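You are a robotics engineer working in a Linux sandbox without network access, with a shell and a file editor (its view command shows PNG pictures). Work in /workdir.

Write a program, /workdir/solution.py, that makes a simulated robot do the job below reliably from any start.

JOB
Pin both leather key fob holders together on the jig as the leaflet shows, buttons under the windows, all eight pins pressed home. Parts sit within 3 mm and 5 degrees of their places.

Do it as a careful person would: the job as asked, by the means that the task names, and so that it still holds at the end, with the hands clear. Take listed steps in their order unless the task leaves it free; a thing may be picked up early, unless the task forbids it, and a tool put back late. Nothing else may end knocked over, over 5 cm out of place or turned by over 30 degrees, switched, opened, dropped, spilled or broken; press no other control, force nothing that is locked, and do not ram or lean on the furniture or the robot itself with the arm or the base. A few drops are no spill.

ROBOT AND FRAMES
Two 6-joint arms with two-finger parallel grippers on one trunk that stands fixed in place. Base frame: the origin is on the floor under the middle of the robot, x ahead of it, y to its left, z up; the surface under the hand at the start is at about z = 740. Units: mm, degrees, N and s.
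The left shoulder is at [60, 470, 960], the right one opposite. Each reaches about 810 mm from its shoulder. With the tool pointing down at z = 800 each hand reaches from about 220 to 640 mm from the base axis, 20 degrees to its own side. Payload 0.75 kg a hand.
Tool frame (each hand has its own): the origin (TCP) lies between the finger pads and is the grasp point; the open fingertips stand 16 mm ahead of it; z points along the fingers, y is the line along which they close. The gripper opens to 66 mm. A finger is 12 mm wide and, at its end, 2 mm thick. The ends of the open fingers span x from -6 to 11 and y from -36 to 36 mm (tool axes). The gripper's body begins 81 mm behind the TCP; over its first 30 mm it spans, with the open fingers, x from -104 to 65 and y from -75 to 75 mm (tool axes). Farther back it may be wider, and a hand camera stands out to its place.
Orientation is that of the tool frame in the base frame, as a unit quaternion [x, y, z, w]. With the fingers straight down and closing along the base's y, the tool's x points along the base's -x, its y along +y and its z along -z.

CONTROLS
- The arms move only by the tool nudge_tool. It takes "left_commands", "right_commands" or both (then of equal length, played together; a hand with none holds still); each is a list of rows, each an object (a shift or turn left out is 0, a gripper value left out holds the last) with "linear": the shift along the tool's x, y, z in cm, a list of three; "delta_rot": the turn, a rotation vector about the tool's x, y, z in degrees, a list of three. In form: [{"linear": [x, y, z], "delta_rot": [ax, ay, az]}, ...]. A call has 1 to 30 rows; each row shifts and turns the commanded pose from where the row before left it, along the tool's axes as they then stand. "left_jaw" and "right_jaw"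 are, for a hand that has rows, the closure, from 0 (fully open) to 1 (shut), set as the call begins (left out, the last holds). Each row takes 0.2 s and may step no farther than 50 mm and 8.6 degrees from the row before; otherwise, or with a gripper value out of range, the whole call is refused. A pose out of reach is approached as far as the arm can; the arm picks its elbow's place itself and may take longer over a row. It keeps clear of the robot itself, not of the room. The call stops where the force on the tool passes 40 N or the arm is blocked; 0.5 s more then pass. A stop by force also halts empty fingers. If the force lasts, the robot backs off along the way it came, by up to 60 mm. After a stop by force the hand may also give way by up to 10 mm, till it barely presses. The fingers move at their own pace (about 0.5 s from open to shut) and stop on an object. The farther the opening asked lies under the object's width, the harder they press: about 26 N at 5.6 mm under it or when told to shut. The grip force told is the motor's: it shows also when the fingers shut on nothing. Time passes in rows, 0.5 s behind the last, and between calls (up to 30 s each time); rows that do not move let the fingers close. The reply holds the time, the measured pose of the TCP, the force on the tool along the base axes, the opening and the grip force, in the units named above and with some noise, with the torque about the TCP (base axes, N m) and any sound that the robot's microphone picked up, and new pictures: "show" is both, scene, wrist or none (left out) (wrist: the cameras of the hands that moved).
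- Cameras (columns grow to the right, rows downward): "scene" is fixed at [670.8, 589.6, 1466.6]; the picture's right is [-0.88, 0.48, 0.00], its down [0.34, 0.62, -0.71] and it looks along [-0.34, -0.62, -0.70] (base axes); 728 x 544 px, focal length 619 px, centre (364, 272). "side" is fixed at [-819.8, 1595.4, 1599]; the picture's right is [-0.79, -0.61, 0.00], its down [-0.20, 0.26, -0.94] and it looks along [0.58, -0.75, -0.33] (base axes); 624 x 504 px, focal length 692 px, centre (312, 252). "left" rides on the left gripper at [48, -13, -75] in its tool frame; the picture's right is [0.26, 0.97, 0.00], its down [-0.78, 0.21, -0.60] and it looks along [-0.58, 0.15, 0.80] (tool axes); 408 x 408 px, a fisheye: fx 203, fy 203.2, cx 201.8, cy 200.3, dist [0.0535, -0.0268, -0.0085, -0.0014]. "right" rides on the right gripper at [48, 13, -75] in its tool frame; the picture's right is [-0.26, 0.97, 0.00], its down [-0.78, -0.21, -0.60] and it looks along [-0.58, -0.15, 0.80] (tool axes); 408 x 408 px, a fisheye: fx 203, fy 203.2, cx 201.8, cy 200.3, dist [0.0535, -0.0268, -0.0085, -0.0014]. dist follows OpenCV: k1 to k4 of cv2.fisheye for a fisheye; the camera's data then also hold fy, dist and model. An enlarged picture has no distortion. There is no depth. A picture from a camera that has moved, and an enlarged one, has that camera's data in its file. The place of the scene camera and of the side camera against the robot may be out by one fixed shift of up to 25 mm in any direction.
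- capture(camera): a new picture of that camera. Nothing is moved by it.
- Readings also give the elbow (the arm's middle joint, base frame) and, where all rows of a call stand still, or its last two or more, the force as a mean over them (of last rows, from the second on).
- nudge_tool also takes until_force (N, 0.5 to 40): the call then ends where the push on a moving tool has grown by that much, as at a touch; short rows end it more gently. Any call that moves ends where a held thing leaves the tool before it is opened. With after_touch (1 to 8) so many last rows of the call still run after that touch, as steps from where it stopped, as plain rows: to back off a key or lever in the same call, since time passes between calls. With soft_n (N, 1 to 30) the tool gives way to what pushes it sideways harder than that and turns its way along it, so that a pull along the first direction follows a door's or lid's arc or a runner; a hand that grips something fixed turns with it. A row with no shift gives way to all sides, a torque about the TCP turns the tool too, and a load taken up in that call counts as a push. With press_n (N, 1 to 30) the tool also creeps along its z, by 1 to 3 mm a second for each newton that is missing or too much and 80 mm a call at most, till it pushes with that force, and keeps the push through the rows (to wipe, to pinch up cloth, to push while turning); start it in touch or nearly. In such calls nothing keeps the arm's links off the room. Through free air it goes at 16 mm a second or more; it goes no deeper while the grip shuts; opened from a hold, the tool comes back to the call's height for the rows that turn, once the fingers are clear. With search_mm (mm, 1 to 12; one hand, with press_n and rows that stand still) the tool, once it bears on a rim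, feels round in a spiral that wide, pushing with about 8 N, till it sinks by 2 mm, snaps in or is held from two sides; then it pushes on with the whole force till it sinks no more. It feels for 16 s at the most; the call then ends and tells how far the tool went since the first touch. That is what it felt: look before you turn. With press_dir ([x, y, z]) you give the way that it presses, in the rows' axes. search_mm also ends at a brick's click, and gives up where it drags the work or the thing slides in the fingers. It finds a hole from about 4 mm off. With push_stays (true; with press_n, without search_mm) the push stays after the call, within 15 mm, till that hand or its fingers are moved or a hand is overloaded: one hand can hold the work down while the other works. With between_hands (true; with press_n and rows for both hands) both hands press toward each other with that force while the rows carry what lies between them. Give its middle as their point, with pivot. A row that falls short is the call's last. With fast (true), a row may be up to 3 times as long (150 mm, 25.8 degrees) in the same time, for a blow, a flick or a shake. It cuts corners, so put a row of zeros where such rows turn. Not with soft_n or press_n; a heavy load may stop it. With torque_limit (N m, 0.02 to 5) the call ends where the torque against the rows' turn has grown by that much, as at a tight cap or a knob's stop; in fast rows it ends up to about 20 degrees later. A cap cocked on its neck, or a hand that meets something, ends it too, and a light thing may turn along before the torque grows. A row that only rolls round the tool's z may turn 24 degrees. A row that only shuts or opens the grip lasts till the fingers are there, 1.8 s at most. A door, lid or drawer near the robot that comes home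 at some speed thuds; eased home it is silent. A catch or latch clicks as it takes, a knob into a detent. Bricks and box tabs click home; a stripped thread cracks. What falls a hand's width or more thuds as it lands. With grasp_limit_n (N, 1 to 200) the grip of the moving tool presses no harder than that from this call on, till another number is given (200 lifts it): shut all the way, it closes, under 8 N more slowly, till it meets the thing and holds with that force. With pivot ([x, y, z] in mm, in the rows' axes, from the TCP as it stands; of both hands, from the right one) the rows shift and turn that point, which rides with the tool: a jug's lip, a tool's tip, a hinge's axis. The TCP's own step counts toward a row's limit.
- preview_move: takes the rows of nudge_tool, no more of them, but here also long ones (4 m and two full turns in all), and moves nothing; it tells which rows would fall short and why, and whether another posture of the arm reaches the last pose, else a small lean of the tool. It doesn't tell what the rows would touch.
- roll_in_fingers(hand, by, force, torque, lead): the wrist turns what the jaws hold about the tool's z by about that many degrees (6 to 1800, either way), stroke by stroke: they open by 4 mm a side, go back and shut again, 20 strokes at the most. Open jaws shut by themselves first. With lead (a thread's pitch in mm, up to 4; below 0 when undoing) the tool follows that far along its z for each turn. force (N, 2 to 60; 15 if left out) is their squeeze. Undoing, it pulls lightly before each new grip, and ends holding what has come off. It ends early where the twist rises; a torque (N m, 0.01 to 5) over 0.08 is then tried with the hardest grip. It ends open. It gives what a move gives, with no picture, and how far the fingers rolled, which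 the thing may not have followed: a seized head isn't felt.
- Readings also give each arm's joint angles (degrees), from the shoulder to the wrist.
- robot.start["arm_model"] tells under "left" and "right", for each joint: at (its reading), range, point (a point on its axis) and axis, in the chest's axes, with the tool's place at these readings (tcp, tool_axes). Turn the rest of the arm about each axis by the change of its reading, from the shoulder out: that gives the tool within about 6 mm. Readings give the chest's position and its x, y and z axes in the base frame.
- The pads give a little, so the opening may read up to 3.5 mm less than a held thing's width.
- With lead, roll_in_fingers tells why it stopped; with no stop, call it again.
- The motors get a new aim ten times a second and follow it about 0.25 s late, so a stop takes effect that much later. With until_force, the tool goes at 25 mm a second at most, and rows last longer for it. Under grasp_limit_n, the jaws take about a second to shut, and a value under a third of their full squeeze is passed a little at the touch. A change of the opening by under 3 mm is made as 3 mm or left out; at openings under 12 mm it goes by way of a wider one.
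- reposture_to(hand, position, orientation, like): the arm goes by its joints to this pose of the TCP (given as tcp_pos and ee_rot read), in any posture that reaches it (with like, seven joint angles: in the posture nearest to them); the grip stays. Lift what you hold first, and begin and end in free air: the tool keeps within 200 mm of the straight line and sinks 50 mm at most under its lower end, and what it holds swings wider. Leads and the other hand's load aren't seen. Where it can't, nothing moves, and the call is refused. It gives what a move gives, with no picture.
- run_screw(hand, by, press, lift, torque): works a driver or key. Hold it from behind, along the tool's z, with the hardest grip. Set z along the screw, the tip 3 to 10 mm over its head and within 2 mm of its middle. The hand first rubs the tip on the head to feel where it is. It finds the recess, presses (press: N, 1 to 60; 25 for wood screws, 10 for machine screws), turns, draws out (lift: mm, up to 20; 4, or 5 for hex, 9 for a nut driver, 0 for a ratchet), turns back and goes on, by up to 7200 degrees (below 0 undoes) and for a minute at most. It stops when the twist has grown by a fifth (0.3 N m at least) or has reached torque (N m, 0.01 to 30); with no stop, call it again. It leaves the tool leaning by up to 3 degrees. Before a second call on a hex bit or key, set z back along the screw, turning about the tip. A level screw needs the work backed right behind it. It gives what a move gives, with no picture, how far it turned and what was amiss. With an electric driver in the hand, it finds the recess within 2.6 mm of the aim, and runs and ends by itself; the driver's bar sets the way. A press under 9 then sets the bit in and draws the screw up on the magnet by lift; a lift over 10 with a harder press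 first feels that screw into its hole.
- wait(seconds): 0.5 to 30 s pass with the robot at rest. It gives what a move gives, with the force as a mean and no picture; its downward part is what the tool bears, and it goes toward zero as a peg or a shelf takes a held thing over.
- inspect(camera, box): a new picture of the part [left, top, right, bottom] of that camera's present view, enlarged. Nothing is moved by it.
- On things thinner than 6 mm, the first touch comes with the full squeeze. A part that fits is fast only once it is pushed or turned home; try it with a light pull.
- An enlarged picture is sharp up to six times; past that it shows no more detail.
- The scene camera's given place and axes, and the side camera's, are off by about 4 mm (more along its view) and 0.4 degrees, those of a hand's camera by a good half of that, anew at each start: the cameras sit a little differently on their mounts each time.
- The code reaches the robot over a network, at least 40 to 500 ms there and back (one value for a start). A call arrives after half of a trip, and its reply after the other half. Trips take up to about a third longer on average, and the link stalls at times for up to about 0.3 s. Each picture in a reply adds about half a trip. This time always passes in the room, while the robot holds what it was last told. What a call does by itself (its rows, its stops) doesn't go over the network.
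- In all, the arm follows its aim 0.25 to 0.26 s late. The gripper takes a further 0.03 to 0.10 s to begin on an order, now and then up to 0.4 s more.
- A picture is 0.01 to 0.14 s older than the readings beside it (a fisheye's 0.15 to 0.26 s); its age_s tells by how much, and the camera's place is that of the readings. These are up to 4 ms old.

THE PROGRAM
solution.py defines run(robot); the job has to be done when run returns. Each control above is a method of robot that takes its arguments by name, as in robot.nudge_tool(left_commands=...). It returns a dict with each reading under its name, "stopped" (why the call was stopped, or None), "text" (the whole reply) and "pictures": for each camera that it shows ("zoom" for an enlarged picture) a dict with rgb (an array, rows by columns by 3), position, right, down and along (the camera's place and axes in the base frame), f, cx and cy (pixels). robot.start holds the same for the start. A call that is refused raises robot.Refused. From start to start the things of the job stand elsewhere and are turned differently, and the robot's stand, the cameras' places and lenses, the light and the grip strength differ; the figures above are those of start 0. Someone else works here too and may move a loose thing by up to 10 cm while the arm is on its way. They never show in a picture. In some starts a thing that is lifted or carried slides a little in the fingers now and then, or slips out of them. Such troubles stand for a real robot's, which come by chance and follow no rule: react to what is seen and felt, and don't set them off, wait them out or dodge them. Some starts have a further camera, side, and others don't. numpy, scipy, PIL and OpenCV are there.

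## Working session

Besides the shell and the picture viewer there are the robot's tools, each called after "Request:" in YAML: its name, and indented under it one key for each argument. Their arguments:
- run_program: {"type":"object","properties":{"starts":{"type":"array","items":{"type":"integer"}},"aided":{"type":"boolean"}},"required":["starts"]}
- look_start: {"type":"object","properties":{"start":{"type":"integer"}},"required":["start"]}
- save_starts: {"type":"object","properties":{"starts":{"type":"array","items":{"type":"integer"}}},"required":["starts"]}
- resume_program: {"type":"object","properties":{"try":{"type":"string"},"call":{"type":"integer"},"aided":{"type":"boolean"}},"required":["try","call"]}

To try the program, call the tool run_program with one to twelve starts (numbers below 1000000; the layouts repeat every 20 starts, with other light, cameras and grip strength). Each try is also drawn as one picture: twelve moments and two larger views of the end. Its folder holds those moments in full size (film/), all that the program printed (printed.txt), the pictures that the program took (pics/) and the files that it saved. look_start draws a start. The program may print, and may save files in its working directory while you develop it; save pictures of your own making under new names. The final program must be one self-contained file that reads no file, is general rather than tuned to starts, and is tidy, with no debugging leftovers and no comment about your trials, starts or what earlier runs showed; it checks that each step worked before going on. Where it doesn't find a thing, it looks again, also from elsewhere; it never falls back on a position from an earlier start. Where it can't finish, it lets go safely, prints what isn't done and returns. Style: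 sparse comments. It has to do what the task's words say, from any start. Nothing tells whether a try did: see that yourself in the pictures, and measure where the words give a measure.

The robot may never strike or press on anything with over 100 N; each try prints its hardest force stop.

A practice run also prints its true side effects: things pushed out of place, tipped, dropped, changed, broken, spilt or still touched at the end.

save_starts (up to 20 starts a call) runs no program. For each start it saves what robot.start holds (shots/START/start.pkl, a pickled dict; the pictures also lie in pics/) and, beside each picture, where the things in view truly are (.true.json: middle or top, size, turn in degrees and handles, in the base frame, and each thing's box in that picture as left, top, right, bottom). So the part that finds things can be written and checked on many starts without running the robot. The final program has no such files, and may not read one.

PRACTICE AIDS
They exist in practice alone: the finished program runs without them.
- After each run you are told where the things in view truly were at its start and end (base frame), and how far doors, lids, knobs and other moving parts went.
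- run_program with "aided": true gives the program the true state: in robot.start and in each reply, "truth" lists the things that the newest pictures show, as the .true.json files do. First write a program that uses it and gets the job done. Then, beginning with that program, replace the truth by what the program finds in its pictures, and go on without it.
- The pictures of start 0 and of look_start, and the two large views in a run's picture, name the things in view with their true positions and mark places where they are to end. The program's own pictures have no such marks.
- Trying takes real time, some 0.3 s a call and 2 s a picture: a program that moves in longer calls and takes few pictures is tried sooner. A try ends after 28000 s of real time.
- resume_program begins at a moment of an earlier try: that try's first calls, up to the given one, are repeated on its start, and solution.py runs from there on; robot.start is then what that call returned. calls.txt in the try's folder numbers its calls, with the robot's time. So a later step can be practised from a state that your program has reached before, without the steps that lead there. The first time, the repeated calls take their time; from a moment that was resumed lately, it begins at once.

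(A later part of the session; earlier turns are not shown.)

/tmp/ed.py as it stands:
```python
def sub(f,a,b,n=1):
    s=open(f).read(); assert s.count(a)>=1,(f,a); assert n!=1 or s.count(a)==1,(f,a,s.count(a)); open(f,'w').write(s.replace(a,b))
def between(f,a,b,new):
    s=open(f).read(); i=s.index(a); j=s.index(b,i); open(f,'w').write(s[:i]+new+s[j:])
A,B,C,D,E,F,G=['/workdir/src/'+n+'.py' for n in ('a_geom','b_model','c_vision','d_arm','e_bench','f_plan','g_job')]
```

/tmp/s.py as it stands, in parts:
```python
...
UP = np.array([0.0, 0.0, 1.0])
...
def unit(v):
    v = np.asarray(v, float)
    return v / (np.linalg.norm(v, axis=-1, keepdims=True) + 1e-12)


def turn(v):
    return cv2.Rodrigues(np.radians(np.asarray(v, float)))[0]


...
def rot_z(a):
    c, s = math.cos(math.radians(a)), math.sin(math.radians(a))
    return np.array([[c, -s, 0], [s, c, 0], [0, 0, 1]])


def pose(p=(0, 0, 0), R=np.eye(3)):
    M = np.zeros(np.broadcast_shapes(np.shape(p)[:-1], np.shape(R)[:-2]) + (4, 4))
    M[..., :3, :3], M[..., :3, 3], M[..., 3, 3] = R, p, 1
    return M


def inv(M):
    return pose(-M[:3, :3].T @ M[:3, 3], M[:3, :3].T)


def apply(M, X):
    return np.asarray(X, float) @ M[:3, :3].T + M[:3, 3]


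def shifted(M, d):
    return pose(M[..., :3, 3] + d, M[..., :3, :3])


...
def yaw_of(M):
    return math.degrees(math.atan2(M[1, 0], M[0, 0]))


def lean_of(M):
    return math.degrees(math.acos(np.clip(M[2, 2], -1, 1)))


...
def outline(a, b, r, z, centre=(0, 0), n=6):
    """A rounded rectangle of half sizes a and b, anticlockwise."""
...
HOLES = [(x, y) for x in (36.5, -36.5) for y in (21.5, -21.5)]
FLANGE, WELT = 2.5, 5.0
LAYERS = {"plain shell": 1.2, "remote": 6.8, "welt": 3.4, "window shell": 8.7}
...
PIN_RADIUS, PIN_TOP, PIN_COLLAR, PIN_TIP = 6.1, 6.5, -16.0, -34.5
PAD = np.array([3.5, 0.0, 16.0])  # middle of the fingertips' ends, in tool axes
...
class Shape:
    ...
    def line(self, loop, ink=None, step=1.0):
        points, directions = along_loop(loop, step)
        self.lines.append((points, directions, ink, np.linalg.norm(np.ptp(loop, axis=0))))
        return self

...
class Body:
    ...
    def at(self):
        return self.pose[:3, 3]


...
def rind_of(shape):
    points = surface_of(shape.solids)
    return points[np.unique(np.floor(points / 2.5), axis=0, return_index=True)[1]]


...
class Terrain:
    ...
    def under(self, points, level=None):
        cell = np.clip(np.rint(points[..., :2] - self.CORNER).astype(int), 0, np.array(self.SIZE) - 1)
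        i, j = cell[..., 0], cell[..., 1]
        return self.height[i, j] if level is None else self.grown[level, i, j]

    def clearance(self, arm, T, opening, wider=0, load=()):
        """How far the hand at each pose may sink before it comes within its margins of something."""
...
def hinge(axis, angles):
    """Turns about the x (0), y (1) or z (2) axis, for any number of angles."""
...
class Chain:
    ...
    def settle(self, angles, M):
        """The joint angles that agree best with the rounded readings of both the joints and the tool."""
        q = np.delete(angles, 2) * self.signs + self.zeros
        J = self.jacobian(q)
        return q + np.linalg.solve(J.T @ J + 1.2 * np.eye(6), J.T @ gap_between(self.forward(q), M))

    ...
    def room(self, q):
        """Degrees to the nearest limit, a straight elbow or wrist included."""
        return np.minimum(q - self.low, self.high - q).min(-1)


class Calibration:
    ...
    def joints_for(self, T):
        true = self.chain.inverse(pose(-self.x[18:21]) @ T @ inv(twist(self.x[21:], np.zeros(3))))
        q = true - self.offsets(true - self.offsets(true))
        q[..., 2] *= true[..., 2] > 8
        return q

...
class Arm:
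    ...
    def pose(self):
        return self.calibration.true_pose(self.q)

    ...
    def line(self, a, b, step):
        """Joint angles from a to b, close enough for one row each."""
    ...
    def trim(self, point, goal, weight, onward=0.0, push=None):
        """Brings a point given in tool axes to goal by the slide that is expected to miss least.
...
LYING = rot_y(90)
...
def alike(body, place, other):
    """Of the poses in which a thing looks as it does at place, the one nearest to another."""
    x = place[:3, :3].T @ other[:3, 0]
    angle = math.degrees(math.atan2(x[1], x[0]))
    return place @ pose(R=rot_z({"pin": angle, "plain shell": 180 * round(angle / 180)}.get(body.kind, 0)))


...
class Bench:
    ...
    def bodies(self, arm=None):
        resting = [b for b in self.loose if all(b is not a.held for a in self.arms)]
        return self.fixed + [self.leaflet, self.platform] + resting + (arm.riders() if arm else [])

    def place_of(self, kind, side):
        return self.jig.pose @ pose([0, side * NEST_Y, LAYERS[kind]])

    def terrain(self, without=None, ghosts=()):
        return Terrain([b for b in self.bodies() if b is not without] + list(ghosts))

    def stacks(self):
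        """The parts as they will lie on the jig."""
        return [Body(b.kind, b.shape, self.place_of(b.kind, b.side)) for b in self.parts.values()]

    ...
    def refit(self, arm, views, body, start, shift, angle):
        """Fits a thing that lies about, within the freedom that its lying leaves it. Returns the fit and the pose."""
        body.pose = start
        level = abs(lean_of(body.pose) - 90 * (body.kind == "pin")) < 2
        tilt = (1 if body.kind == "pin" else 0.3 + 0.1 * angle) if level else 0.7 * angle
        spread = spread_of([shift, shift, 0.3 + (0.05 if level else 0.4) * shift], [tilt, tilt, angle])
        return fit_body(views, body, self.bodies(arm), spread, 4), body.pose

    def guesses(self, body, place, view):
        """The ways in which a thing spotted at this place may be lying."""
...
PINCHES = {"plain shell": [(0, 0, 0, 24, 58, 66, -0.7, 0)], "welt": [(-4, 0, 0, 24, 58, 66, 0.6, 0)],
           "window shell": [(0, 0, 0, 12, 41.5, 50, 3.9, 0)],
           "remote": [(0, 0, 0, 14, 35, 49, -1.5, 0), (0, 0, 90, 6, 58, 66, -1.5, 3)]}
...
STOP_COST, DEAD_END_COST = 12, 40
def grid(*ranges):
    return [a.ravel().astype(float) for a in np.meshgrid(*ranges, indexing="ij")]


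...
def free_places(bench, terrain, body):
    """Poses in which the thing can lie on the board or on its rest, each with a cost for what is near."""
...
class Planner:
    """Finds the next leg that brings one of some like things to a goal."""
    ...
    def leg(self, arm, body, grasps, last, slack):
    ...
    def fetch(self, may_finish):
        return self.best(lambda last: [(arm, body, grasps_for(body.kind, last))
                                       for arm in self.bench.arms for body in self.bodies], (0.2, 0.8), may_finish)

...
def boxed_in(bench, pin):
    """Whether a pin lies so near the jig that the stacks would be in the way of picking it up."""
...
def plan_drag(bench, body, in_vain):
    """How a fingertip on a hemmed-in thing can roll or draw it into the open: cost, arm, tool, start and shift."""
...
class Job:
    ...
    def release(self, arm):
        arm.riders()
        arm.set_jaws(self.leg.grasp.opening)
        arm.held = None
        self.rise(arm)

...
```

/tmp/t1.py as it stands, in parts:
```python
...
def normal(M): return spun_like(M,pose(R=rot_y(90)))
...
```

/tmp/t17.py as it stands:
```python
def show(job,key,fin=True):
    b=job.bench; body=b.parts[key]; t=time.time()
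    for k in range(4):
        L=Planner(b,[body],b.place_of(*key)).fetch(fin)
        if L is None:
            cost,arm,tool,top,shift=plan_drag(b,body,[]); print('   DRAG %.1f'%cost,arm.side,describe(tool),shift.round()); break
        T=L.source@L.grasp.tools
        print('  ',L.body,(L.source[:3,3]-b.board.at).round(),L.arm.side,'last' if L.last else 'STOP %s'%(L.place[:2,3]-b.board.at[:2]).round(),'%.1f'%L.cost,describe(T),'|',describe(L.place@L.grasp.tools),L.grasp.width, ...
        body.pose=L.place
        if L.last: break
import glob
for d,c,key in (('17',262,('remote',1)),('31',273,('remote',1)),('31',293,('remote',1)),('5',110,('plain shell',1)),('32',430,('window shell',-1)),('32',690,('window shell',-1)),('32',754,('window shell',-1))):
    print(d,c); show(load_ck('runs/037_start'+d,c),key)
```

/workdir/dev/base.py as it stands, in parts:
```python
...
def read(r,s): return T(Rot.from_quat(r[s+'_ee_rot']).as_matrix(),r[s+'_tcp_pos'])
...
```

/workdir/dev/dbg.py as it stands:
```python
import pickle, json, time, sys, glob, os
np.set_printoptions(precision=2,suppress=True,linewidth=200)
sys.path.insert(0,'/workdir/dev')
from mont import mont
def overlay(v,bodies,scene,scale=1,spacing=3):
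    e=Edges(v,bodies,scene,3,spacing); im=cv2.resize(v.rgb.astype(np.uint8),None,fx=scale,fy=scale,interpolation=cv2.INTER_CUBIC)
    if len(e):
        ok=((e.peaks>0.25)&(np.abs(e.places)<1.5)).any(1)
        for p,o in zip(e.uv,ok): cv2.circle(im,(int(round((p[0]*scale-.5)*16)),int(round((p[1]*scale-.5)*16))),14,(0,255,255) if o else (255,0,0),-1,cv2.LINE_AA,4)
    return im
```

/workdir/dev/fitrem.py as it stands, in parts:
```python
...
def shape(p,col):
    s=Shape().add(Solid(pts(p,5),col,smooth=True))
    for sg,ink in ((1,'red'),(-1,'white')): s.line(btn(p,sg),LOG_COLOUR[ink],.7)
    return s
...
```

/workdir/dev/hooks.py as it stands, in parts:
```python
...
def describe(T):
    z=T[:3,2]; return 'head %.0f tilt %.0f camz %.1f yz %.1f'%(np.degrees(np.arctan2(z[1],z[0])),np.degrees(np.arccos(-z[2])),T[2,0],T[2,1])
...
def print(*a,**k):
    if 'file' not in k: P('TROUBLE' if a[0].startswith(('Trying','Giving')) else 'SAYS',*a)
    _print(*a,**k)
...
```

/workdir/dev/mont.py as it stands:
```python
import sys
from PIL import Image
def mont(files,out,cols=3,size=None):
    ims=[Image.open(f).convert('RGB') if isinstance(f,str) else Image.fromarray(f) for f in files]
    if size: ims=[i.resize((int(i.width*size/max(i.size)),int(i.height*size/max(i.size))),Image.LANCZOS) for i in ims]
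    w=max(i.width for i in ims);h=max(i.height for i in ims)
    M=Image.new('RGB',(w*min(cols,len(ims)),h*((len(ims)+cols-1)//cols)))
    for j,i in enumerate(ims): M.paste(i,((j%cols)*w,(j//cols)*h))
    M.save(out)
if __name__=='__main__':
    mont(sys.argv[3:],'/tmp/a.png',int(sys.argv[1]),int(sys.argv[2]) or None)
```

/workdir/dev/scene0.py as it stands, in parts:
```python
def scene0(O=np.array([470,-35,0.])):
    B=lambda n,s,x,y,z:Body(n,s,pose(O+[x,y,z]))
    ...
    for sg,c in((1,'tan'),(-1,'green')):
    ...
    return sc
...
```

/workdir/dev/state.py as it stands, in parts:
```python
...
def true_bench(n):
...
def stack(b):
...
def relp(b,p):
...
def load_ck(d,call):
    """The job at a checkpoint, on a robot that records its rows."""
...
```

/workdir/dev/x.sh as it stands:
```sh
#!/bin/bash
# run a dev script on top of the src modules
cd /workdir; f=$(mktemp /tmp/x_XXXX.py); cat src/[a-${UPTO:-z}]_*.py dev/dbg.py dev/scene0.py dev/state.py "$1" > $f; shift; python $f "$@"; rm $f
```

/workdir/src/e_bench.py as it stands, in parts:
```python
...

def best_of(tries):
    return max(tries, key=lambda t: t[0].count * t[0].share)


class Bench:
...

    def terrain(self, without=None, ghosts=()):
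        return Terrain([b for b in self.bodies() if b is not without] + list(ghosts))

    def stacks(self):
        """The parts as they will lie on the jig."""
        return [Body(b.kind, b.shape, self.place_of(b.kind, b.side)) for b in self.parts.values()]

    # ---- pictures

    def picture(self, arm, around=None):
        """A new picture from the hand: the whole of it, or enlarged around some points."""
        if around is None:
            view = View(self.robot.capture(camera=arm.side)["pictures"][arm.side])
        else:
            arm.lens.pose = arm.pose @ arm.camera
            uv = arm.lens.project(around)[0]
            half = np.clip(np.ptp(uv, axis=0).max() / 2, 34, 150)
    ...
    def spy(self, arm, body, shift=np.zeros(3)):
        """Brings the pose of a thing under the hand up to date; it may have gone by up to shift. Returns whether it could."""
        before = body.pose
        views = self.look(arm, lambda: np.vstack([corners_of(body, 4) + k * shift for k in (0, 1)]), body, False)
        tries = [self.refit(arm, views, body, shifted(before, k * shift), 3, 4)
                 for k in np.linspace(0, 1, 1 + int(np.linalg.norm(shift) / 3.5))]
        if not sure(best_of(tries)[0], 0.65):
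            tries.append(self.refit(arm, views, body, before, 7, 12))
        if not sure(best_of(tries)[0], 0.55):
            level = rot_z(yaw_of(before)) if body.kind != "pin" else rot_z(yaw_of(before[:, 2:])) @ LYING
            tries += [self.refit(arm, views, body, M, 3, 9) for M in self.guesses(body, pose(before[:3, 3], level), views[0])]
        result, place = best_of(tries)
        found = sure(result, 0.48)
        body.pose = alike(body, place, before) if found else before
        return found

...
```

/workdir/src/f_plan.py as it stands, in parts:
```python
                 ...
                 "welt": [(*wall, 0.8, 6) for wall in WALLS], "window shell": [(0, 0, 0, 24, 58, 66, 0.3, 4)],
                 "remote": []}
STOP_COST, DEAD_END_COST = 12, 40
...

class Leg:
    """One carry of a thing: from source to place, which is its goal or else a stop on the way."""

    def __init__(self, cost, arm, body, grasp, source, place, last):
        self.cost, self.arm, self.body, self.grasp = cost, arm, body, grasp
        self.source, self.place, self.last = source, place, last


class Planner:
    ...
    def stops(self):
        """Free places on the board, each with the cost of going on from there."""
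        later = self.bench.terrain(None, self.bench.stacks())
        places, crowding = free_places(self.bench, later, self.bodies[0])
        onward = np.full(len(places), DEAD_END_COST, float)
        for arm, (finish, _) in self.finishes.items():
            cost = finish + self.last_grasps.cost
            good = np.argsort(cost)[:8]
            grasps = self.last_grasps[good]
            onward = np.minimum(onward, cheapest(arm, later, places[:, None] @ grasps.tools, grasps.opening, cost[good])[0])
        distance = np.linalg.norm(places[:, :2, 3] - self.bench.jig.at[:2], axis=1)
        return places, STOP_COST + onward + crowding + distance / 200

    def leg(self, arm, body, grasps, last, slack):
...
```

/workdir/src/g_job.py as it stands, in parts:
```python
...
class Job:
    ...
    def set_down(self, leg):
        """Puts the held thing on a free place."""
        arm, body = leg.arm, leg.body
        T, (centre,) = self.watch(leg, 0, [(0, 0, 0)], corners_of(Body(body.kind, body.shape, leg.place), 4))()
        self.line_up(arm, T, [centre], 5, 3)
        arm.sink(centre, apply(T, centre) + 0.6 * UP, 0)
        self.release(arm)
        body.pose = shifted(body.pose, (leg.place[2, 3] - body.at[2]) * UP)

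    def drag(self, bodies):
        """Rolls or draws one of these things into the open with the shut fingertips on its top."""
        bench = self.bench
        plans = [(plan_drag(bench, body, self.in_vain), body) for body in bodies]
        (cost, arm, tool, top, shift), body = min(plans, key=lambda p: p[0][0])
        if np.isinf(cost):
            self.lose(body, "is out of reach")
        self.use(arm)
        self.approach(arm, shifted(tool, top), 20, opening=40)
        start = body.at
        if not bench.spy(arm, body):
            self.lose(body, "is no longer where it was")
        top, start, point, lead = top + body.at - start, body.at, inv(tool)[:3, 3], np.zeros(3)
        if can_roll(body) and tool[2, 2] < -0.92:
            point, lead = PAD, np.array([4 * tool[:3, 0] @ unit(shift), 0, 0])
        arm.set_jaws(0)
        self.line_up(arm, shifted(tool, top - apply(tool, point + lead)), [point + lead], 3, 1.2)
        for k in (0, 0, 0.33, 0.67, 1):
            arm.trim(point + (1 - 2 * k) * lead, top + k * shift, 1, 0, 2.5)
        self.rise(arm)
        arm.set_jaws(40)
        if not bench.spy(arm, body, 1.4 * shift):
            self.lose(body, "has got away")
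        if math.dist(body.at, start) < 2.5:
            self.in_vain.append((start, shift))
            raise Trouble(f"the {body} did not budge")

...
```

```bash
cd /workdir; cat > /tmp/t8.py <<'X'
def explore(d,call,key):
    job=load_ck(d,call); b=job.bench; body=b.parts[key]; print(d,call,body,body.at,yaw_of(body.pose),lean_of(body.pose),'leaflet',b.leaflet.at,yaw_of(b.leaflet.pose))
    ter=b.terrain(body)
    way,tilt,roll,along,sway,low=grid((0,1),range(-75,76,5),(0,180),(-1,-.5,0,.5,1),range(-45,46,15),(-1.5,1.5))
    x,y,yaw,reach,width,opening,_,cost=np.array(PINCHES['remote'])[way.astype(int)].T
    across=hinge(2,yaw)@hinge(0,sway); R=across@hinge(1,180-tilt)@hinge(2,roll); a=np.radians(tilt)
    tip=np.column_stack([along*reach+2*np.sin(a),0*a,low+5*np.abs(np.sin(a))])
    T=body.pose@pose(np.einsum('nij,nj->ni',across,tip)-R@PAD,R)
    for arm in b.arms:
        q=arm.calibration.joints_for(T); room=arm.chain.room(q); i=np.flatnonzero(room>0); cl=ter.clearance(arm,T[i],width[i]+5)
        cl2=b.terrain().clearance(arm,T[i],width[i]+5)
        room40=arm.chain.room(arm.calibration.joints_for(shifted(T,40*UP)))
        o=np.argsort(-np.minimum(cl2+5,room[i]))[:8]; print(arm.side)
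        for k in o: j=i[k]; print('  way',way[j],'tilt',tilt[j],'roll',roll[j],'along',along[j],'sway',sway[j],'low',low[j],'room %.1f %.1f clear %.1f %.1f'%(room[j],room40[j],cl[k],cl2[k]),q[j].round(),describe(T[j]))
explore('runs/042_start31',202,('remote',1))
explore('runs/042_start31',229,('remote',1))
X
dev/x.sh /tmp/t8.py; python dev/mont.py 3 408 runs/042_start31/o032_spy.jpg runs/042_start31/o035_spy.jpg runs/042_start31/o034_spy.jpg
```

```text
runs/042_start31 202 black remote [593.15 -32.16 756.76] -75.32340748276492 29.075981144949736 leaflet [652.49 -69.05 742.  ] -2.3773484921020263
left
  way 0.0 tilt 45.0 roll 180.0 along -1.0 sway 45.0 low 1.5 room 6.9 11.1 clear 2.1 2.1 [ -40.   77.   32.  -18.   31. -129.] head  -56 tilt  39 camz 0.6
  way 0.0 tilt 45.0 roll 0.0 along -1.0 sway 45.0 low 1.5 room 6.6 10.7 clear 2.1 2.1 [-41.  78.  31. -17.  31.  50.] head  -56 tilt  39 camz -0.6
  way 0.0 tilt 50.0 roll 0.0 along -0.5 sway 45.0 low 1.5 room 6.6 11.0 clear 0.8 0.8 [-40.  78.  33. -27.  26.  60.] head  -60 tilt  44 camz -0.6
  way 0.0 tilt 50.0 roll 0.0 along -1.0 sway 45.0 low 1.5 room 8.4 12.8 clear 0.6 0.6 [-39.  76.  37. -29.  25.  62.] head  -60 tilt  44 camz -0.6
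  way 0.0 tilt 65.0 roll 0.0 along -1.0 sway 30.0 low 1.5 room 5.1 10.2 clear 1.4 1.4 [-34.  79.  37. -68.  31.  88.] head  -74 tilt  57 camz -0.8
  way 0.0 tilt 60.0 roll 0.0 along -1.0 sway 30.0 low 1.5 room 4.7 9.5 clear 7.1 7.1 [-35.  80.  33. -55.  33.  75.] head  -74 tilt  52 camz -0.8
  way 0.0 tilt 45.0 roll 180.0 along -0.5 sway 45.0 low 1.5 room 4.7 8.9 clear 1.1 1.1 [ -41.   80.   28.  -17.   33. -130.] head  -56 tilt  39 camz 0.6
  way 0.0 tilt 50.0 roll 0.0 along 0.0 sway 45.0 low 1.5 room 4.5 8.9 clear -0.1 -0.1 [-40.  80.  29. -25.  28.  57.] head  -60 tilt  44 camz -0.6
right
  way 1.0 tilt 70.0 roll 0.0 along -0.5 sway 0.0 low 1.5 room 12.6 17.0 clear 6.9 6.7 [ 41.  72.  45. -26.  27.  47.] head   24 tilt  43 camz -0.7
  way 1.0 tilt 65.0 roll 0.0 along -1.0 sway 0.0 low -1.5 room 11.6 15.7 clear 10.4 7.8 [ 41.  73.  40. -15.  33.  37.] head   26 tilt  38 camz -0.6
  way 1.0 tilt 65.0 roll 0.0 along -0.5 sway 0.0 low -1.5 room 10.8 14.9 clear 9.0 8.1 [ 41.  73.  39. -15.  34.  36.] head   26 tilt  38 camz -0.6
  way 1.0 tilt 65.0 roll 0.0 along -0.5 sway 0.0 low 1.5 room 10.8 14.8 clear 11.6 7.5 [ 41.  73.  38. -15.  34.  36.] head   26 tilt  38 camz -0.6
  way 1.0 tilt 70.0 roll 0.0 along -1.0 sway 0.0 low -1.5 room 13.3 17.7 clear 5.7 5.7 [ 42.  71.  46. -28.  26.  49.] head   24 tilt  43 camz -0.7
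  way 1.0 tilt 70.0 roll 0.0 along 0.0 sway 0.0 low 1.5 room 11.9 16.2 clear 5.5 5.5 [ 41.  72.  43. -26.  27.  46.] head   24 tilt  43 camz -0.7
  way 1.0 tilt 70.0 roll 0.0 along -1.0 sway 0.0 low 1.5 room 13.4 17.7 clear 8.3 5.5 [ 42.  71.  46. -27.  26.  48.] head   24 tilt  43 camz -0.7
  way 1.0 tilt 65.0 roll 0.0 along -1.0 sway 0.0 low 1.5 room 11.6 15.7 clear 13.0 5.5 [ 41.  73.  40. -15.  33.  36.] head   26 tilt  38 camz -0.6
runs/042_start31 229 black remote [603.9  -31.49 748.59] -87.05657570228465 0.7126240383240534 leaflet [652.49 -69.05 742.  ] -2.3773484921020263
left
  way 0.0 tilt 25.0 roll 0.0 along -1.0 sway 30.0 low 1.5 room 2.1 6.4 clear -12.4 -13.4 [-43.  82.  23.   4.  34.  45.] head  -40 tilt  38 camz -0.4
  way 0.0 tilt 25.0 roll 180.0 along -0.5 sway 30.0 low 1.5 room 0.0 4.5 clear -13.8 -13.8 [ -43.   84.   19.    4.   36. -135.] head  -40 tilt  38 camz 0.4
  way 0.0 tilt 25.0 roll 180.0 along -1.0 sway 30.0 low 1.5 room 2.6 7.0 clear -13.9 -13.9 [ -43.   82.   24.    3.   33. -134.] head  -40 tilt  38 camz 0.4
  way 0.0 tilt 30.0 roll 0.0 along 0.0 sway 30.0 low 1.5 room 0.8 5.4 clear -16.9 -16.9 [-43.  83.  22.  -3.  31.  51.] head  -46 tilt  41 camz -0.4
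  way 0.0 tilt 30.0 roll 0.0 along -0.5 sway 30.0 low 1.5 room 3.0 7.6 clear -16.9 -16.9 [-42.  81.  27.  -4.  28.  52.] head  -46 tilt  41 camz -0.4
  way 0.0 tilt 30.0 roll 0.0 along -1.0 sway 30.0 low 1.5 room 4.9 9.4 clear -16.9 -16.9 [-42.  79.  31.  -5.  26.  53.] head  -46 tilt  41 camz -0.4
  way 0.0 tilt 25.0 roll 0.0 along -1.0 sway 30.0 low -1.5 room 1.2 5.7 clear -15.0 -17.9 [-43.  83.  22.   4.  34.  45.] head  -40 tilt  38 camz -0.4
  way 0.0 tilt 25.0 roll 180.0 along -1.0 sway 30.0 low -1.5 room 1.8 6.3 clear -16.5 -17.9 [ -43.   82.   23.    3.   34. -134.] head  -40 tilt  38 camz 0.4
right
  way 1.0 tilt 35.0 roll 0.0 along 0.0 sway 15.0 low 1.5 room 7.1 11.4 clear 1.0 1.0 [ 40.  77.  33. -15.  36.  48.] head   24 tilt  37 camz -0.5
  way 1.0 tilt 40.0 roll 0.0 along 0.0 sway 15.0 low 1.5 room 8.9 13.4 clear 1.0 1.0 [ 41.  75.  39. -26.  31.  60.] head   21 tilt  42 camz -0.6
  way 1.0 tilt 35.0 roll 0.0 along 0.5 sway 15.0 low 1.5 room 6.3 10.6 clear 1.0 1.0 [ 40.  78.  31. -14.  37.  48.] head   24 tilt  37 camz -0.5
  way 1.0 tilt 40.0 roll 0.0 along 0.5 sway 15.0 low 1.5 room 8.2 12.7 clear 1.0 1.0 [ 41.  76.  37. -25.  31.  59.] head   21 tilt  42 camz -0.6
  way 1.0 tilt 40.0 roll 0.0 along 1.0 sway 15.0 low 1.5 room 7.6 12.0 clear 1.0 1.0 [ 41.  77.  36. -25.  32.  58.] head   21 tilt  42 camz -0.6
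  way 1.0 tilt 30.0 roll 0.0 along -1.0 sway 15.0 low 1.5 room 5.9 9.9 clear 1.1 1.1 [39. 78. 28. -7. 42. 41.] head   28 tilt  33 camz -0.5
  way 1.0 tilt 35.0 roll 0.0 along 1.0 sway 15.0 low 1.5 room 5.5 9.7 clear 1.0 1.0 [ 40.  79.  29. -14.  38.  47.] head   24 tilt  37 camz -0.5
  way 1.0 tilt 45.0 roll 0.0 along 0.5 sway 15.0 low 1.5 room 9.2 13.9 clear 0.1 0.1 [ 42.  75.  42. -40.  27.  74.] head   18 tilt  47 camz -0.7
```

View /tmp/a.png

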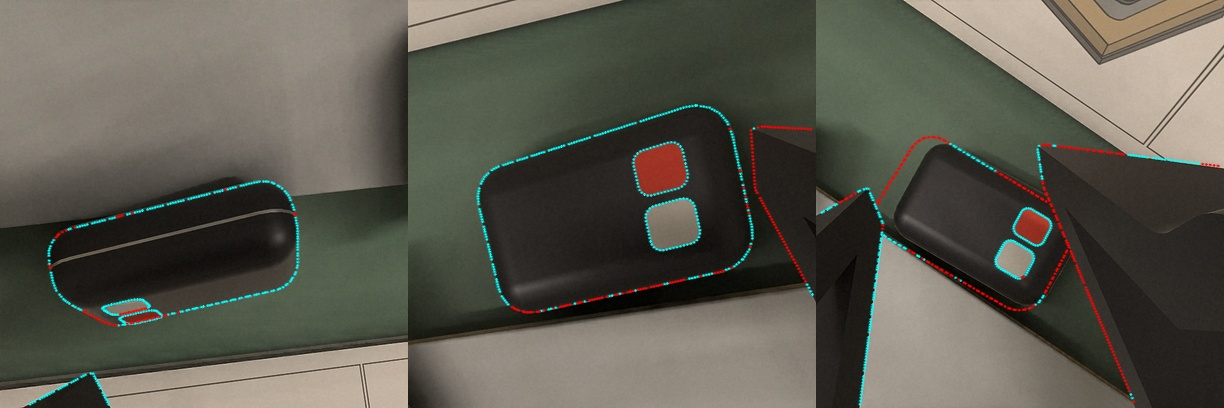

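```bash
cd /workdir; python - <<'X'
exec(open('/tmp/ed.py').read())
sub(F,'''                 "remote": []}''','''                 "remote": [(*pinch[:6], 1, pinch[7] + 8) for pinch in PINCHES["remote"]]}''')
sub(F,'''        distance = np.linalg.norm(places[:, :2, 3] - self.bench.jig.at[:2], axis=1)
        return places, STOP_COST + onward + crowding + distance / 200
''','''        cost = STOP_COST + onward + crowding + np.linalg.norm(places[:, :2, 3] - self.bench.jig.at[:2], axis=1) / 200
        if body.kind == "pin" or lean_of(body.pose) < 10:
            return places, cost
        return np.concatenate([places, places @ askew(body)]), np.r_[cost, cost + 6]
''')
sub(F,'''        later = self.bench.terrain(None, self.bench.stacks())
        places, crowding = free_places(self.bench, later, self.bodies[0])
''','''        later, body = self.bench.terrain(None, self.bench.stacks()), self.bodies[0]
        places, crowding = free_places(self.bench, later, body)
''')
sub(F,'''class Leg:''','''def askew(body):
    """How a leaning part can be put down on one edge, against how it will then lie."""
    R = turn(min(lean_of(body.pose), 25) * unit(np.cross(body.pose[2, :3], UP)))
    rind = rind_of(body.shape)
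    return pose((rind[:, 2].min() - (rind @ R[2]).min()) * UP, R)


class Leg:''')
sub(G,'''        self.release(arm)
        body.pose = shifted(body.pose, (leg.place[2, 3] - body.at[2]) * UP)

    def drag''','''        self.release(arm)
        self.bench.settle(body)

    def drag''')
sub(E,'''    # ---- pictures
''','''    def settle(self, body):
        """Lays a thing that was let go flat on what is under it."""
        R, rind = flat_turn(body, body.pose), rind_of(body.shape)
        base = np.array([-PIN_RADIUS * UP]) if body.kind == "pin" else rind @ R.T
        body.pose = alike(body, pose([*body.at[:2], (self.terrain(body).under(base + body.at) - base[:, 2]).max()], R), body.pose)

    # ---- pictures
''')
sub(E,'''def best_of(tries):''','''def flat_turn(body, place):
    """How a thing in this pose would be turned if it lay flat."""
    return rot_z(yaw_of(place[:, 2:])) @ LYING if body.kind == "pin" else rot_z(yaw_of(place))


def best_of(tries):''')
sub(E,'''            level = rot_z(yaw_of(before)) if body.kind != "pin" else rot_z(yaw_of(before[:, 2:])) @ LYING
            tries += [self.refit(arm, views, body, M, 3, 9) for M in self.guesses(body, pose(before[:3, 3], level), views[0])]
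''','''            flat = pose(before[:3, 3], flat_turn(body, before))
            tries += [self.refit(arm, views, body, M, 3, 9) for M in self.guesses(body, flat, views[0])]
''')
sub(G,'''            arm.trim(point + (1 - 2 * k) * lead, top + k * shift, 1, 0, 2.5)
''','''            touch, goal = point + (1 - 2 * k) * lead, top + k * shift
            arm.trim(touch, goal, 1, 0, 2.5)
            if math.dist(apply(arm.pose, touch)[:2], goal[:2]) > 1.8 + 0.15 * np.linalg.norm(shift):
                break
''')
X
sed -i 's/^for d,c,key in .*/for d,c,key in (("042_start31",202,("remote",1)),("042_start31",229,("remote",1)),("042_start31",293,("remote",1)),("037_start17",262,("remote",1)),("037_start31",293,("remote",1))):/; s#runs/037_start#runs/#; s/        body.pose=L.place/        print("      lean",lean_of(body.pose),lean_of(L.place),body.pose[2,:3],L.place[2,:3]); body.pose=L.place; L.last or b.settle(body)/' /tmp/t17.py; dev/x.sh /tmp/t17.py
```

```text
042_start31 202
   black remote [126.   3. 757.] right STOP [ -47. -320.] 33.6 head   28 tilt  33 camz 0.5 | head -172 tilt  37 camz 0.6 58.0 66.0 room 8.2 2.1s
      lean 29.075981144949736 24.999999999948557 [-0.15 -0.46  0.87] [-0.13 -0.4   0.91]
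   black remote [ -47. -320.  761.] right last 1.4 head   88 tilt  35 camz 0.6 | head   -0 tilt  35 camz 0.6 35.0 49.0 room 42.5 2.9s
      lean 0.0 0.0 [0. 0. 1.] [0. 0. 1.]
042_start31 229
   black remote [137.   4. 749.] right STOP [-135.    1.] 37.9 head   24 tilt  37 camz -0.5 | head  -10 tilt  38 camz -0.6 58.0 66.0 room 7.0 1.6s
      lean 0.7126240383240534 0.0 [-0.01 -0.01  1.  ] [0. 0. 1.]
   black remote [-135.    1.  761.] left last 0.0 head -120 tilt  25 camz 0.4 | head   -0 tilt  25 camz 0.4 35.0 49.0 room 23.1 2.5s
      lean 0.0 0.0 [0. 0. 1.] [0. 0. 1.]
042_start31 293
   black remote [146. -20. 748.] right STOP [-135.    1.] 36.5 head   23 tilt  38 camz -0.6 | head  -10 tilt  38 camz -0.6 58.0 66.0 room 9.7 1.8s
      lean 0.33727806423411616 0.0 [-0.    0.01  1.  ] [0. 0. 1.]
   black remote [-135.    1.  761.] left last 0.0 head -120 tilt  25 camz 0.4 | head   -0 tilt  25 camz 0.4 35.0 49.0 room 23.2 2.8s
      lean 0.0 0.0 [0. 0. 1.] [0. 0. 1.]
037_start17 262
   black remote [106.  40. 761.] right STOP [-105.  160.] 33.2 head   43 tilt  47 camz -0.7 | head   45 tilt  47 camz -0.7 35.0 49.0 room 6.6 1.4s
      lean 0.43100841166304493 0.0 [-0.    0.01  1.  ] [0. 0. 1.]
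   black remote [-105.  160.  761.] left last 1.2 head   30 tilt  35 camz 0.6 | head    0 tilt  35 camz 0.6 35.0 49.0 room 28.2 2.2s
      lean 0.0 0.0 [0. 0. 1.] [0. 0. 1.]
037_start31 293
   black remote [137.   4. 748.] right STOP [-135.   81.] 42.3 head   15 tilt  41 camz -0.6 | head   17 tilt  42 camz -0.6 58.0 66.0 room 5.4 1.7s
      lean 1.1146937298407813 0.0 [-0.01 -0.02  1.  ] [0. 0. 1.]
   black remote [-135.   81.  761.] left last 0.3 head  -90 tilt  20 camz 0.3 | head   -0 tilt  20 camz 0.3 35.0 49.0 room 22.7 2.7s
      lean 0.0 0.0 [0. 0. 1.] [0. 0. 1.]
```

```bash
cd /workdir; cat > /tmp/t19.py <<'X'
rng=np.random.default_rng(int(sys.argv[1])); pool={'pin':[],'remote':[]}
for n in range(20):
    b=true_bench(n)
    for x in b.loose:
        if x.kind in pool and abs(lean_of(x.pose)-90*(x.kind=='pin'))<3: pool[x.kind].append(inv(b.board.pose)@x.pose)
def make():
    n=int(rng.integers(20)); b=true_bench(n); b.loose=[x for x in b.loose if x.kind not in pool]
    for x in [b.parts['remote',s] for s in (1,-1)]+[Body('pin',b.pin_shape,pose()) for _ in range(8)]:
        ter=b.terrain(); rind=rind_of(x.shape)
        while True:
            M=pool[x.kind][rng.integers(len(pool[x.kind]))]; M=b.board.pose@pose(M[:3,3]+np.r_[rng.normal(0,10,2),0],rot_z(rng.uniform(0,360))@M[:3,:3])
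            Q=apply(M,rind); floor=ter.under(M[:3,3])
            if (ter.under(Q,1)-Q[:,2]).max()<0.8 and Q[:,2].min()-floor<1: break
        x.pose=M; b.loose.append(x)
    return n,b
for it in range(int(sys.argv[2])):
    n,b=make(); log=[]; t=time.time(); stuck=0
    def bring(bodies,goal,fin=True):
        global stuck
        vain=[]; s=''
        for k in range(9):
            L=Planner(b,bodies,goal).fetch(fin)
            if L is None:
                (cost,arm,tool,top,shift),body=min([(plan_drag(b,x,vain),x) for x in bodies],key=lambda p:p[0][0])
                s+=' DRAG %s %s %.0f %s'%(body.kind,relp(b,body) if body.kind=='pin' else (body.at-b.board.at).round(),cost,shift.round())
                if np.isinf(cost): break
                Q=apply(body.pose,rind_of(body.shape))
                if (b.terrain(body).under(Q+0.8*shift)-Q[:,2]).max()>2: vain.append((body.at,shift)); s+='x'
                else: body.pose=shifted(body.pose,0.8*shift); b.settle(body)
                continue
            L.body.pose=L.place
            if L.last or not fin:
                if s.count('DRAG')>1: log.append(s)
                return L.body
            s+=' stop'
        log.append('STUCK '+s); stuck+=1; return bodies[0]
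    goal=lambda s,hx,hy:b.place_of('window shell',s)@pose([hx,hy,FLANGE-PIN_COLLAR+4.5])
    for _ in range(5):
        pins=[p for p in b.pins if boxed_in(b,p)]
        if pins: bring(pins,goal(1,*HOLES[0]),False)
    for kind in LAYERS:
        for s in (1,-1): bring([b.parts[kind,s]],b.place_of(kind,s))
    stack(b); free=b.pins
    for hx,hy in HOLES:
        for s in (1,-1): free.remove(bring(free,goal(s,hx,hy)))
    print(n,b.board.at[:2],'stuck',stuck,'%.0fs'%(time.time()-t),flush=True)
    for l in log: print('     ',l[:420],flush=True)
X
(timeout 560 dev/x.sh /tmp/t19.py 1 40 > /tmp/o1 2>&1 &  timeout 560 dev/x.sh /tmp/t19.py 2 40 > /tmp/o2 2>&1; wait); cat /tmp/o1 /tmp/o2 | grep -c stuck;  cat /tmp/o1 /tmp/o2 | grep -B1 "DRAG\|STUCK\|Error"
```

```text
80
14 [520. -85.] stuck 5 12s
      STUCK  DRAG pin [ 56.  53. 758.] head 87 pitch -0 inf [ 8. -0. -0.]
      STUCK  DRAG pin [ 56.  53. 758.] head 87 pitch -0 inf [ 8. -0. -0.]
      STUCK  DRAG pin [ 56.  53. 758.] head 87 pitch -0 inf [ 8. -0. -0.]
      STUCK  DRAG pin [ 56.  53. 758.] head 87 pitch -0 inf [ 8. -0. -0.]
      STUCK  DRAG pin [ 56.  53. 758.] head 87 pitch -0 inf [ 8. -0. -0.]
--
17 [520. -35.] stuck 6 37s
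      STUCK  DRAG pin [ 69.  34. 758.] head 124 pitch -0 20 [ 7.  4. -0.] DRAG pin [ 75.  37. 758.] head 124 pitch -0 25 [ 7.  4. -0.] DRAG pin [ 80.  41. 758.] head 124 pitch -0 24 [ 7.  4. -0.] DRAG pin [ 85.  44. 758.] head 124 pitch -0 23 [ 7.  4. -0.] DRAG pin [ 91.  48. 758.] head 124 pitch -0 23 [-7. -4.  0.] DRAG pin [ 85.  44. 758.] head 124 pitch -0 23 [ 7.  4. -0.] DRAG pin [ 91.  48. 758.] head 124 pitch -0 23 
      STUCK  DRAG pin [ 85.  44. 758.] head 124 pitch -0 23 [ 7.  4. -0.] DRAG pin [ 91.  48. 758.] head 124 pitch -0 23 [-7. -4.  0.] DRAG pin [ 85.  44. 758.] head 124 pitch -0 23 [ 7.  4. -0.] DRAG pin [ 91.  48. 758.] head 124 pitch -0 23 [-7. -4.  0.] DRAG pin [ 85.  44. 758.] head 124 pitch -0 23 [ 7.  4. -0.] DRAG pin [ 91.  48. 758.] head 124 pitch -0 23 [-7. -4.  0.] DRAG pin [ 85.  44. 758.] head 124 pitch -0 23 
      STUCK  DRAG pin [ 91.  48. 758.] head 124 pitch -0 23 [-7. -4.  0.] DRAG pin [ 85.  44. 758.] head 124 pitch -0 23 [ 7.  4. -0.] DRAG pin [ 91.  48. 758.] head 124 pitch -0 23 [-7. -4.  0.] DRAG pin [ 85.  44. 758.] head 124 pitch -0 23 [ 7.  4. -0.] DRAG pin [ 91.  48. 758.] head 124 pitch -0 23 [-7. -4.  0.] DRAG pin [ 85.  44. 758.] head 124 pitch -0 23 [ 7.  4. -0.] DRAG pin [ 91.  48. 758.] head 124 pitch -0 23 
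      STUCK  DRAG pin [ 85.  44. 758.] head 124 pitch -0 23 [ 7.  4. -0.] DRAG pin [ 91.  48. 758.] head 124 pitch -0 23 [-7. -4.  0.] DRAG pin [ 85.  44. 758.] head 124 pitch -0 23 [ 7.  4. -0.] DRAG pin [ 91.  48. 758.] head 124 pitch -0 23 [-7. -4.  0.] DRAG pin [ 85.  44. 758.] head 124 pitch -0 23 [ 7.  4. -0.] DRAG pin [ 91.  48. 758.] head 124 pitch -0 23 [-7. -4.  0.] DRAG pin [ 85.  44. 758.] head 124 pitch -0 23 
      STUCK  DRAG pin [ 91.  48. 758.] head 124 pitch -0 inf [-7. -4.  0.]
      STUCK  DRAG pin [ 52. -77. 758.] head -86 pitch -0 inf [ 8.  0. -0.]
--
13 [570. -35.] stuck 1 9s
      STUCK  DRAG remote [103.  36. 761.] inf [-28.   0.   0.]
--
13 [570. -35.] stuck 1 10s
      STUCK  DRAG remote [ 93.  54. 761.] inf [-14. -24.   0.]
--
16 [520. -35.] stuck 5 22s
      STUCK  DRAG pin [ 73.  48. 758.] head -100 pitch -0 18 [ 8. -1.  0.] DRAG pin [ 79.  47. 758.] head -100 pitch -0 19 [ 8. -1.  0.] DRAG pin [ 85.  46. 758.] head -100 pitch -0 21 [-8.  1. -0.] DRAG pin [ 79.  47. 758.] head -100 pitch -0 19 [ 8. -1.  0.] DRAG pin [ 85.  46. 758.] head -100 pitch -0 21 [-8.  1. -0.] DRAG pin [ 79.  47. 758.] head -100 pitch -0 19 [ 8. -1.  0.] DRAG pin [ 85.  46. 758.] head -100 pitch
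      STUCK  DRAG pin [ 79.  47. 758.] head -100 pitch -0 19 [ 8. -1.  0.] DRAG pin [ 85.  46. 758.] head -100 pitch -0 21 [-8.  1. -0.] DRAG pin [ 79.  47. 758.] head -100 pitch -0 19 [ 8. -1.  0.] DRAG pin [ 85.  46. 758.] head -100 pitch -0 21 [-8.  1. -0.] DRAG pin [ 79.  47. 758.] head -100 pitch -0 19 [ 8. -1.  0.] DRAG pin [ 85.  46. 758.] head -100 pitch -0 21 [-8.  1. -0.] DRAG pin [ 79.  47. 758.] head -100 pitch
      STUCK  DRAG pin [ 85.  46. 758.] head -100 pitch -0 21 [-8.  1. -0.] DRAG pin [ 79.  47. 758.] head -100 pitch -0 19 [ 8. -1.  0.] DRAG pin [ 85.  46. 758.] head -100 pitch -0 21 [-8.  1. -0.] DRAG pin [ 79.  47. 758.] head -100 pitch -0 19 [ 8. -1.  0.] DRAG pin [ 85.  46. 758.] head -100 pitch -0 21 [-8.  1. -0.] DRAG pin [ 79.  47. 758.] head -100 pitch -0 19 [ 8. -1.  0.] DRAG pin [ 85.  46. 758.] head -100 pitch
      STUCK  DRAG pin [ 79.  47. 758.] head -100 pitch -0 19 [ 8. -1.  0.] DRAG pin [ 85.  46. 758.] head -100 pitch -0 21 [-8.  1. -0.] DRAG pin [ 79.  47. 758.] head -100 pitch -0 19 [ 8. -1.  0.] DRAG pin [ 85.  46. 758.] head -100 pitch -0 21 [-8.  1. -0.] DRAG pin [ 79.  47. 758.] head -100 pitch -0 19 [ 8. -1.  0.] DRAG pin [ 85.  46. 758.] head -100 pitch -0 21 [-8.  1. -0.] DRAG pin [ 79.  47. 758.] head -100 pitch
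      STUCK  DRAG pin [ 85.  46. 758.] head -100 pitch -0 inf [ 8. -1.  0.]
--
13 [570. -35.] stuck 1 10s
      STUCK  DRAG pin [ 133. -155.  746.] head -77 pitch -0 24 [-8. -2.  0.] DRAG pin [ 127. -156.  746.] head -77 pitch -0 20 [ 8.  2. -0.] DRAG pin [ 133. -155.  746.] head -77 pitch -0 24 [-8. -2.  0.] DRAG pin [ 127. -156.  746.] head -77 pitch -0 20 [ 8.  2. -0.] DRAG pin [ 133. -155.  746.] head -77 pitch -0 24 [-8. -2.  0.] DRAG pin [ 127. -156.  746.] head -77 pitch -0 20 [ 8.  2. -0.] DRAG pin [ 133. -155.  746.] 
```

```bash
cd /workdir; cat > /tmp/t20.py <<'X'
rows=[]; im=np.full((700,1000,3),255,np.uint8)
px=lambda p:(int(500-p[1]),int(350-p[0]))
for n in range(20):
    b=true_bench(n)
    if n==0:
        for x in b.fixed+[b.leaflet]+[p for p in b.parts.values() if p.kind!='remote']:
            for s in x.shape.solids[(x.kind=='board'):]:
                cv2.polylines(im,[cv2.convexHull(np.array([px(p) for p in apply(inv(b.board.pose)@x.pose,s.points)]))],True,(160,160,160))
    for x in b.loose:
        if x.kind in ('pin','remote'):
            c=x.at-(14*x.pose[:3,2] if x.kind=='pin' else 0)
            d=[math.dist(c[:2],(60,470*k)) for k in (1,-1)]; rows.append((min(d),max(d),n,x.kind,c[:2].round().tolist(),(c-b.board.at)[:2].round().tolist(),round(math.hypot(*c[:2]))))
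            col={470:(0,160,0),520:(255,0,0),570:(0,0,255)}[int(b.board.at[0])]
            if x.kind=='pin': cv2.line(im,px(x.at-b.board.at),px(apply(x.pose,[0,0,-34])-b.board.at),col); cv2.circle(im,px(x.at-b.board.at),4,col,-1)
            else: cv2.polylines(im,[np.array([px(p) for p in apply(inv(b.board.pose)@x.pose,outline(29,17,5,0))])],True,col)
for r in sorted(rows)[::-1][:22]: print('%.0f %.0f'%r[:2],*r[2:])
cv2.imwrite('/tmp/a.png',im[100:620])
X
dev/x.sh /tmp/t20.py
```

```text
733 739 17 remote [626.0, 5.0] [106.0, 40.0] 626
708 982 13 pin [732.0, 246.0] [162.0, 281.0] 772
694 714 6 remote [584.0, 15.0] [114.0, 50.0] 584
694 815 13 pin [645.0, -97.0] [75.0, -62.0] 652
693 732 11 remote [595.0, -29.0] [125.0, 6.0] 596
683 781 16 remote [618.0, -77.0] [98.0, -42.0] 623
682 716 5 remote [577.0, -25.0] [107.0, 10.0] 578
681 717 18 remote [577.0, 27.0] [107.0, 62.0] 578
673 788 2 remote [615.0, -90.0] [95.0, -55.0] 622
671 674 0 pin [541.0, 2.0] [71.0, 37.0] 541
664 723 11 remote [569.0, 44.0] [99.0, 79.0] 571
653 826 14 pin [621.0, 136.0] [101.0, 221.0] 636
640 771 18 remote [581.0, -98.0] [111.0, -63.0] 589
636 736 0 remote [557.0, -73.0] [87.0, -38.0] 562
636 852 14 pin [621.0, -171.0] [101.0, -86.0] 644
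625 879 16 pin [625.0, -203.0] [105.0, -168.0] 657
618 837 15 pin [600.0, -169.0] [130.0, -84.0] 623
616 811 7 pin [585.0, -148.0] [65.0, -63.0] 603
616 768 15 remote [561.0, -112.0] [91.0, -27.0] 572
612 807 0 pin [580.0, 147.0] [110.0, 182.0] 598
606 803 10 pin [573.0, -148.0] [103.0, -113.0] 592
602 862 3 pin [599.0, -203.0] [129.0, -168.0] 632
```

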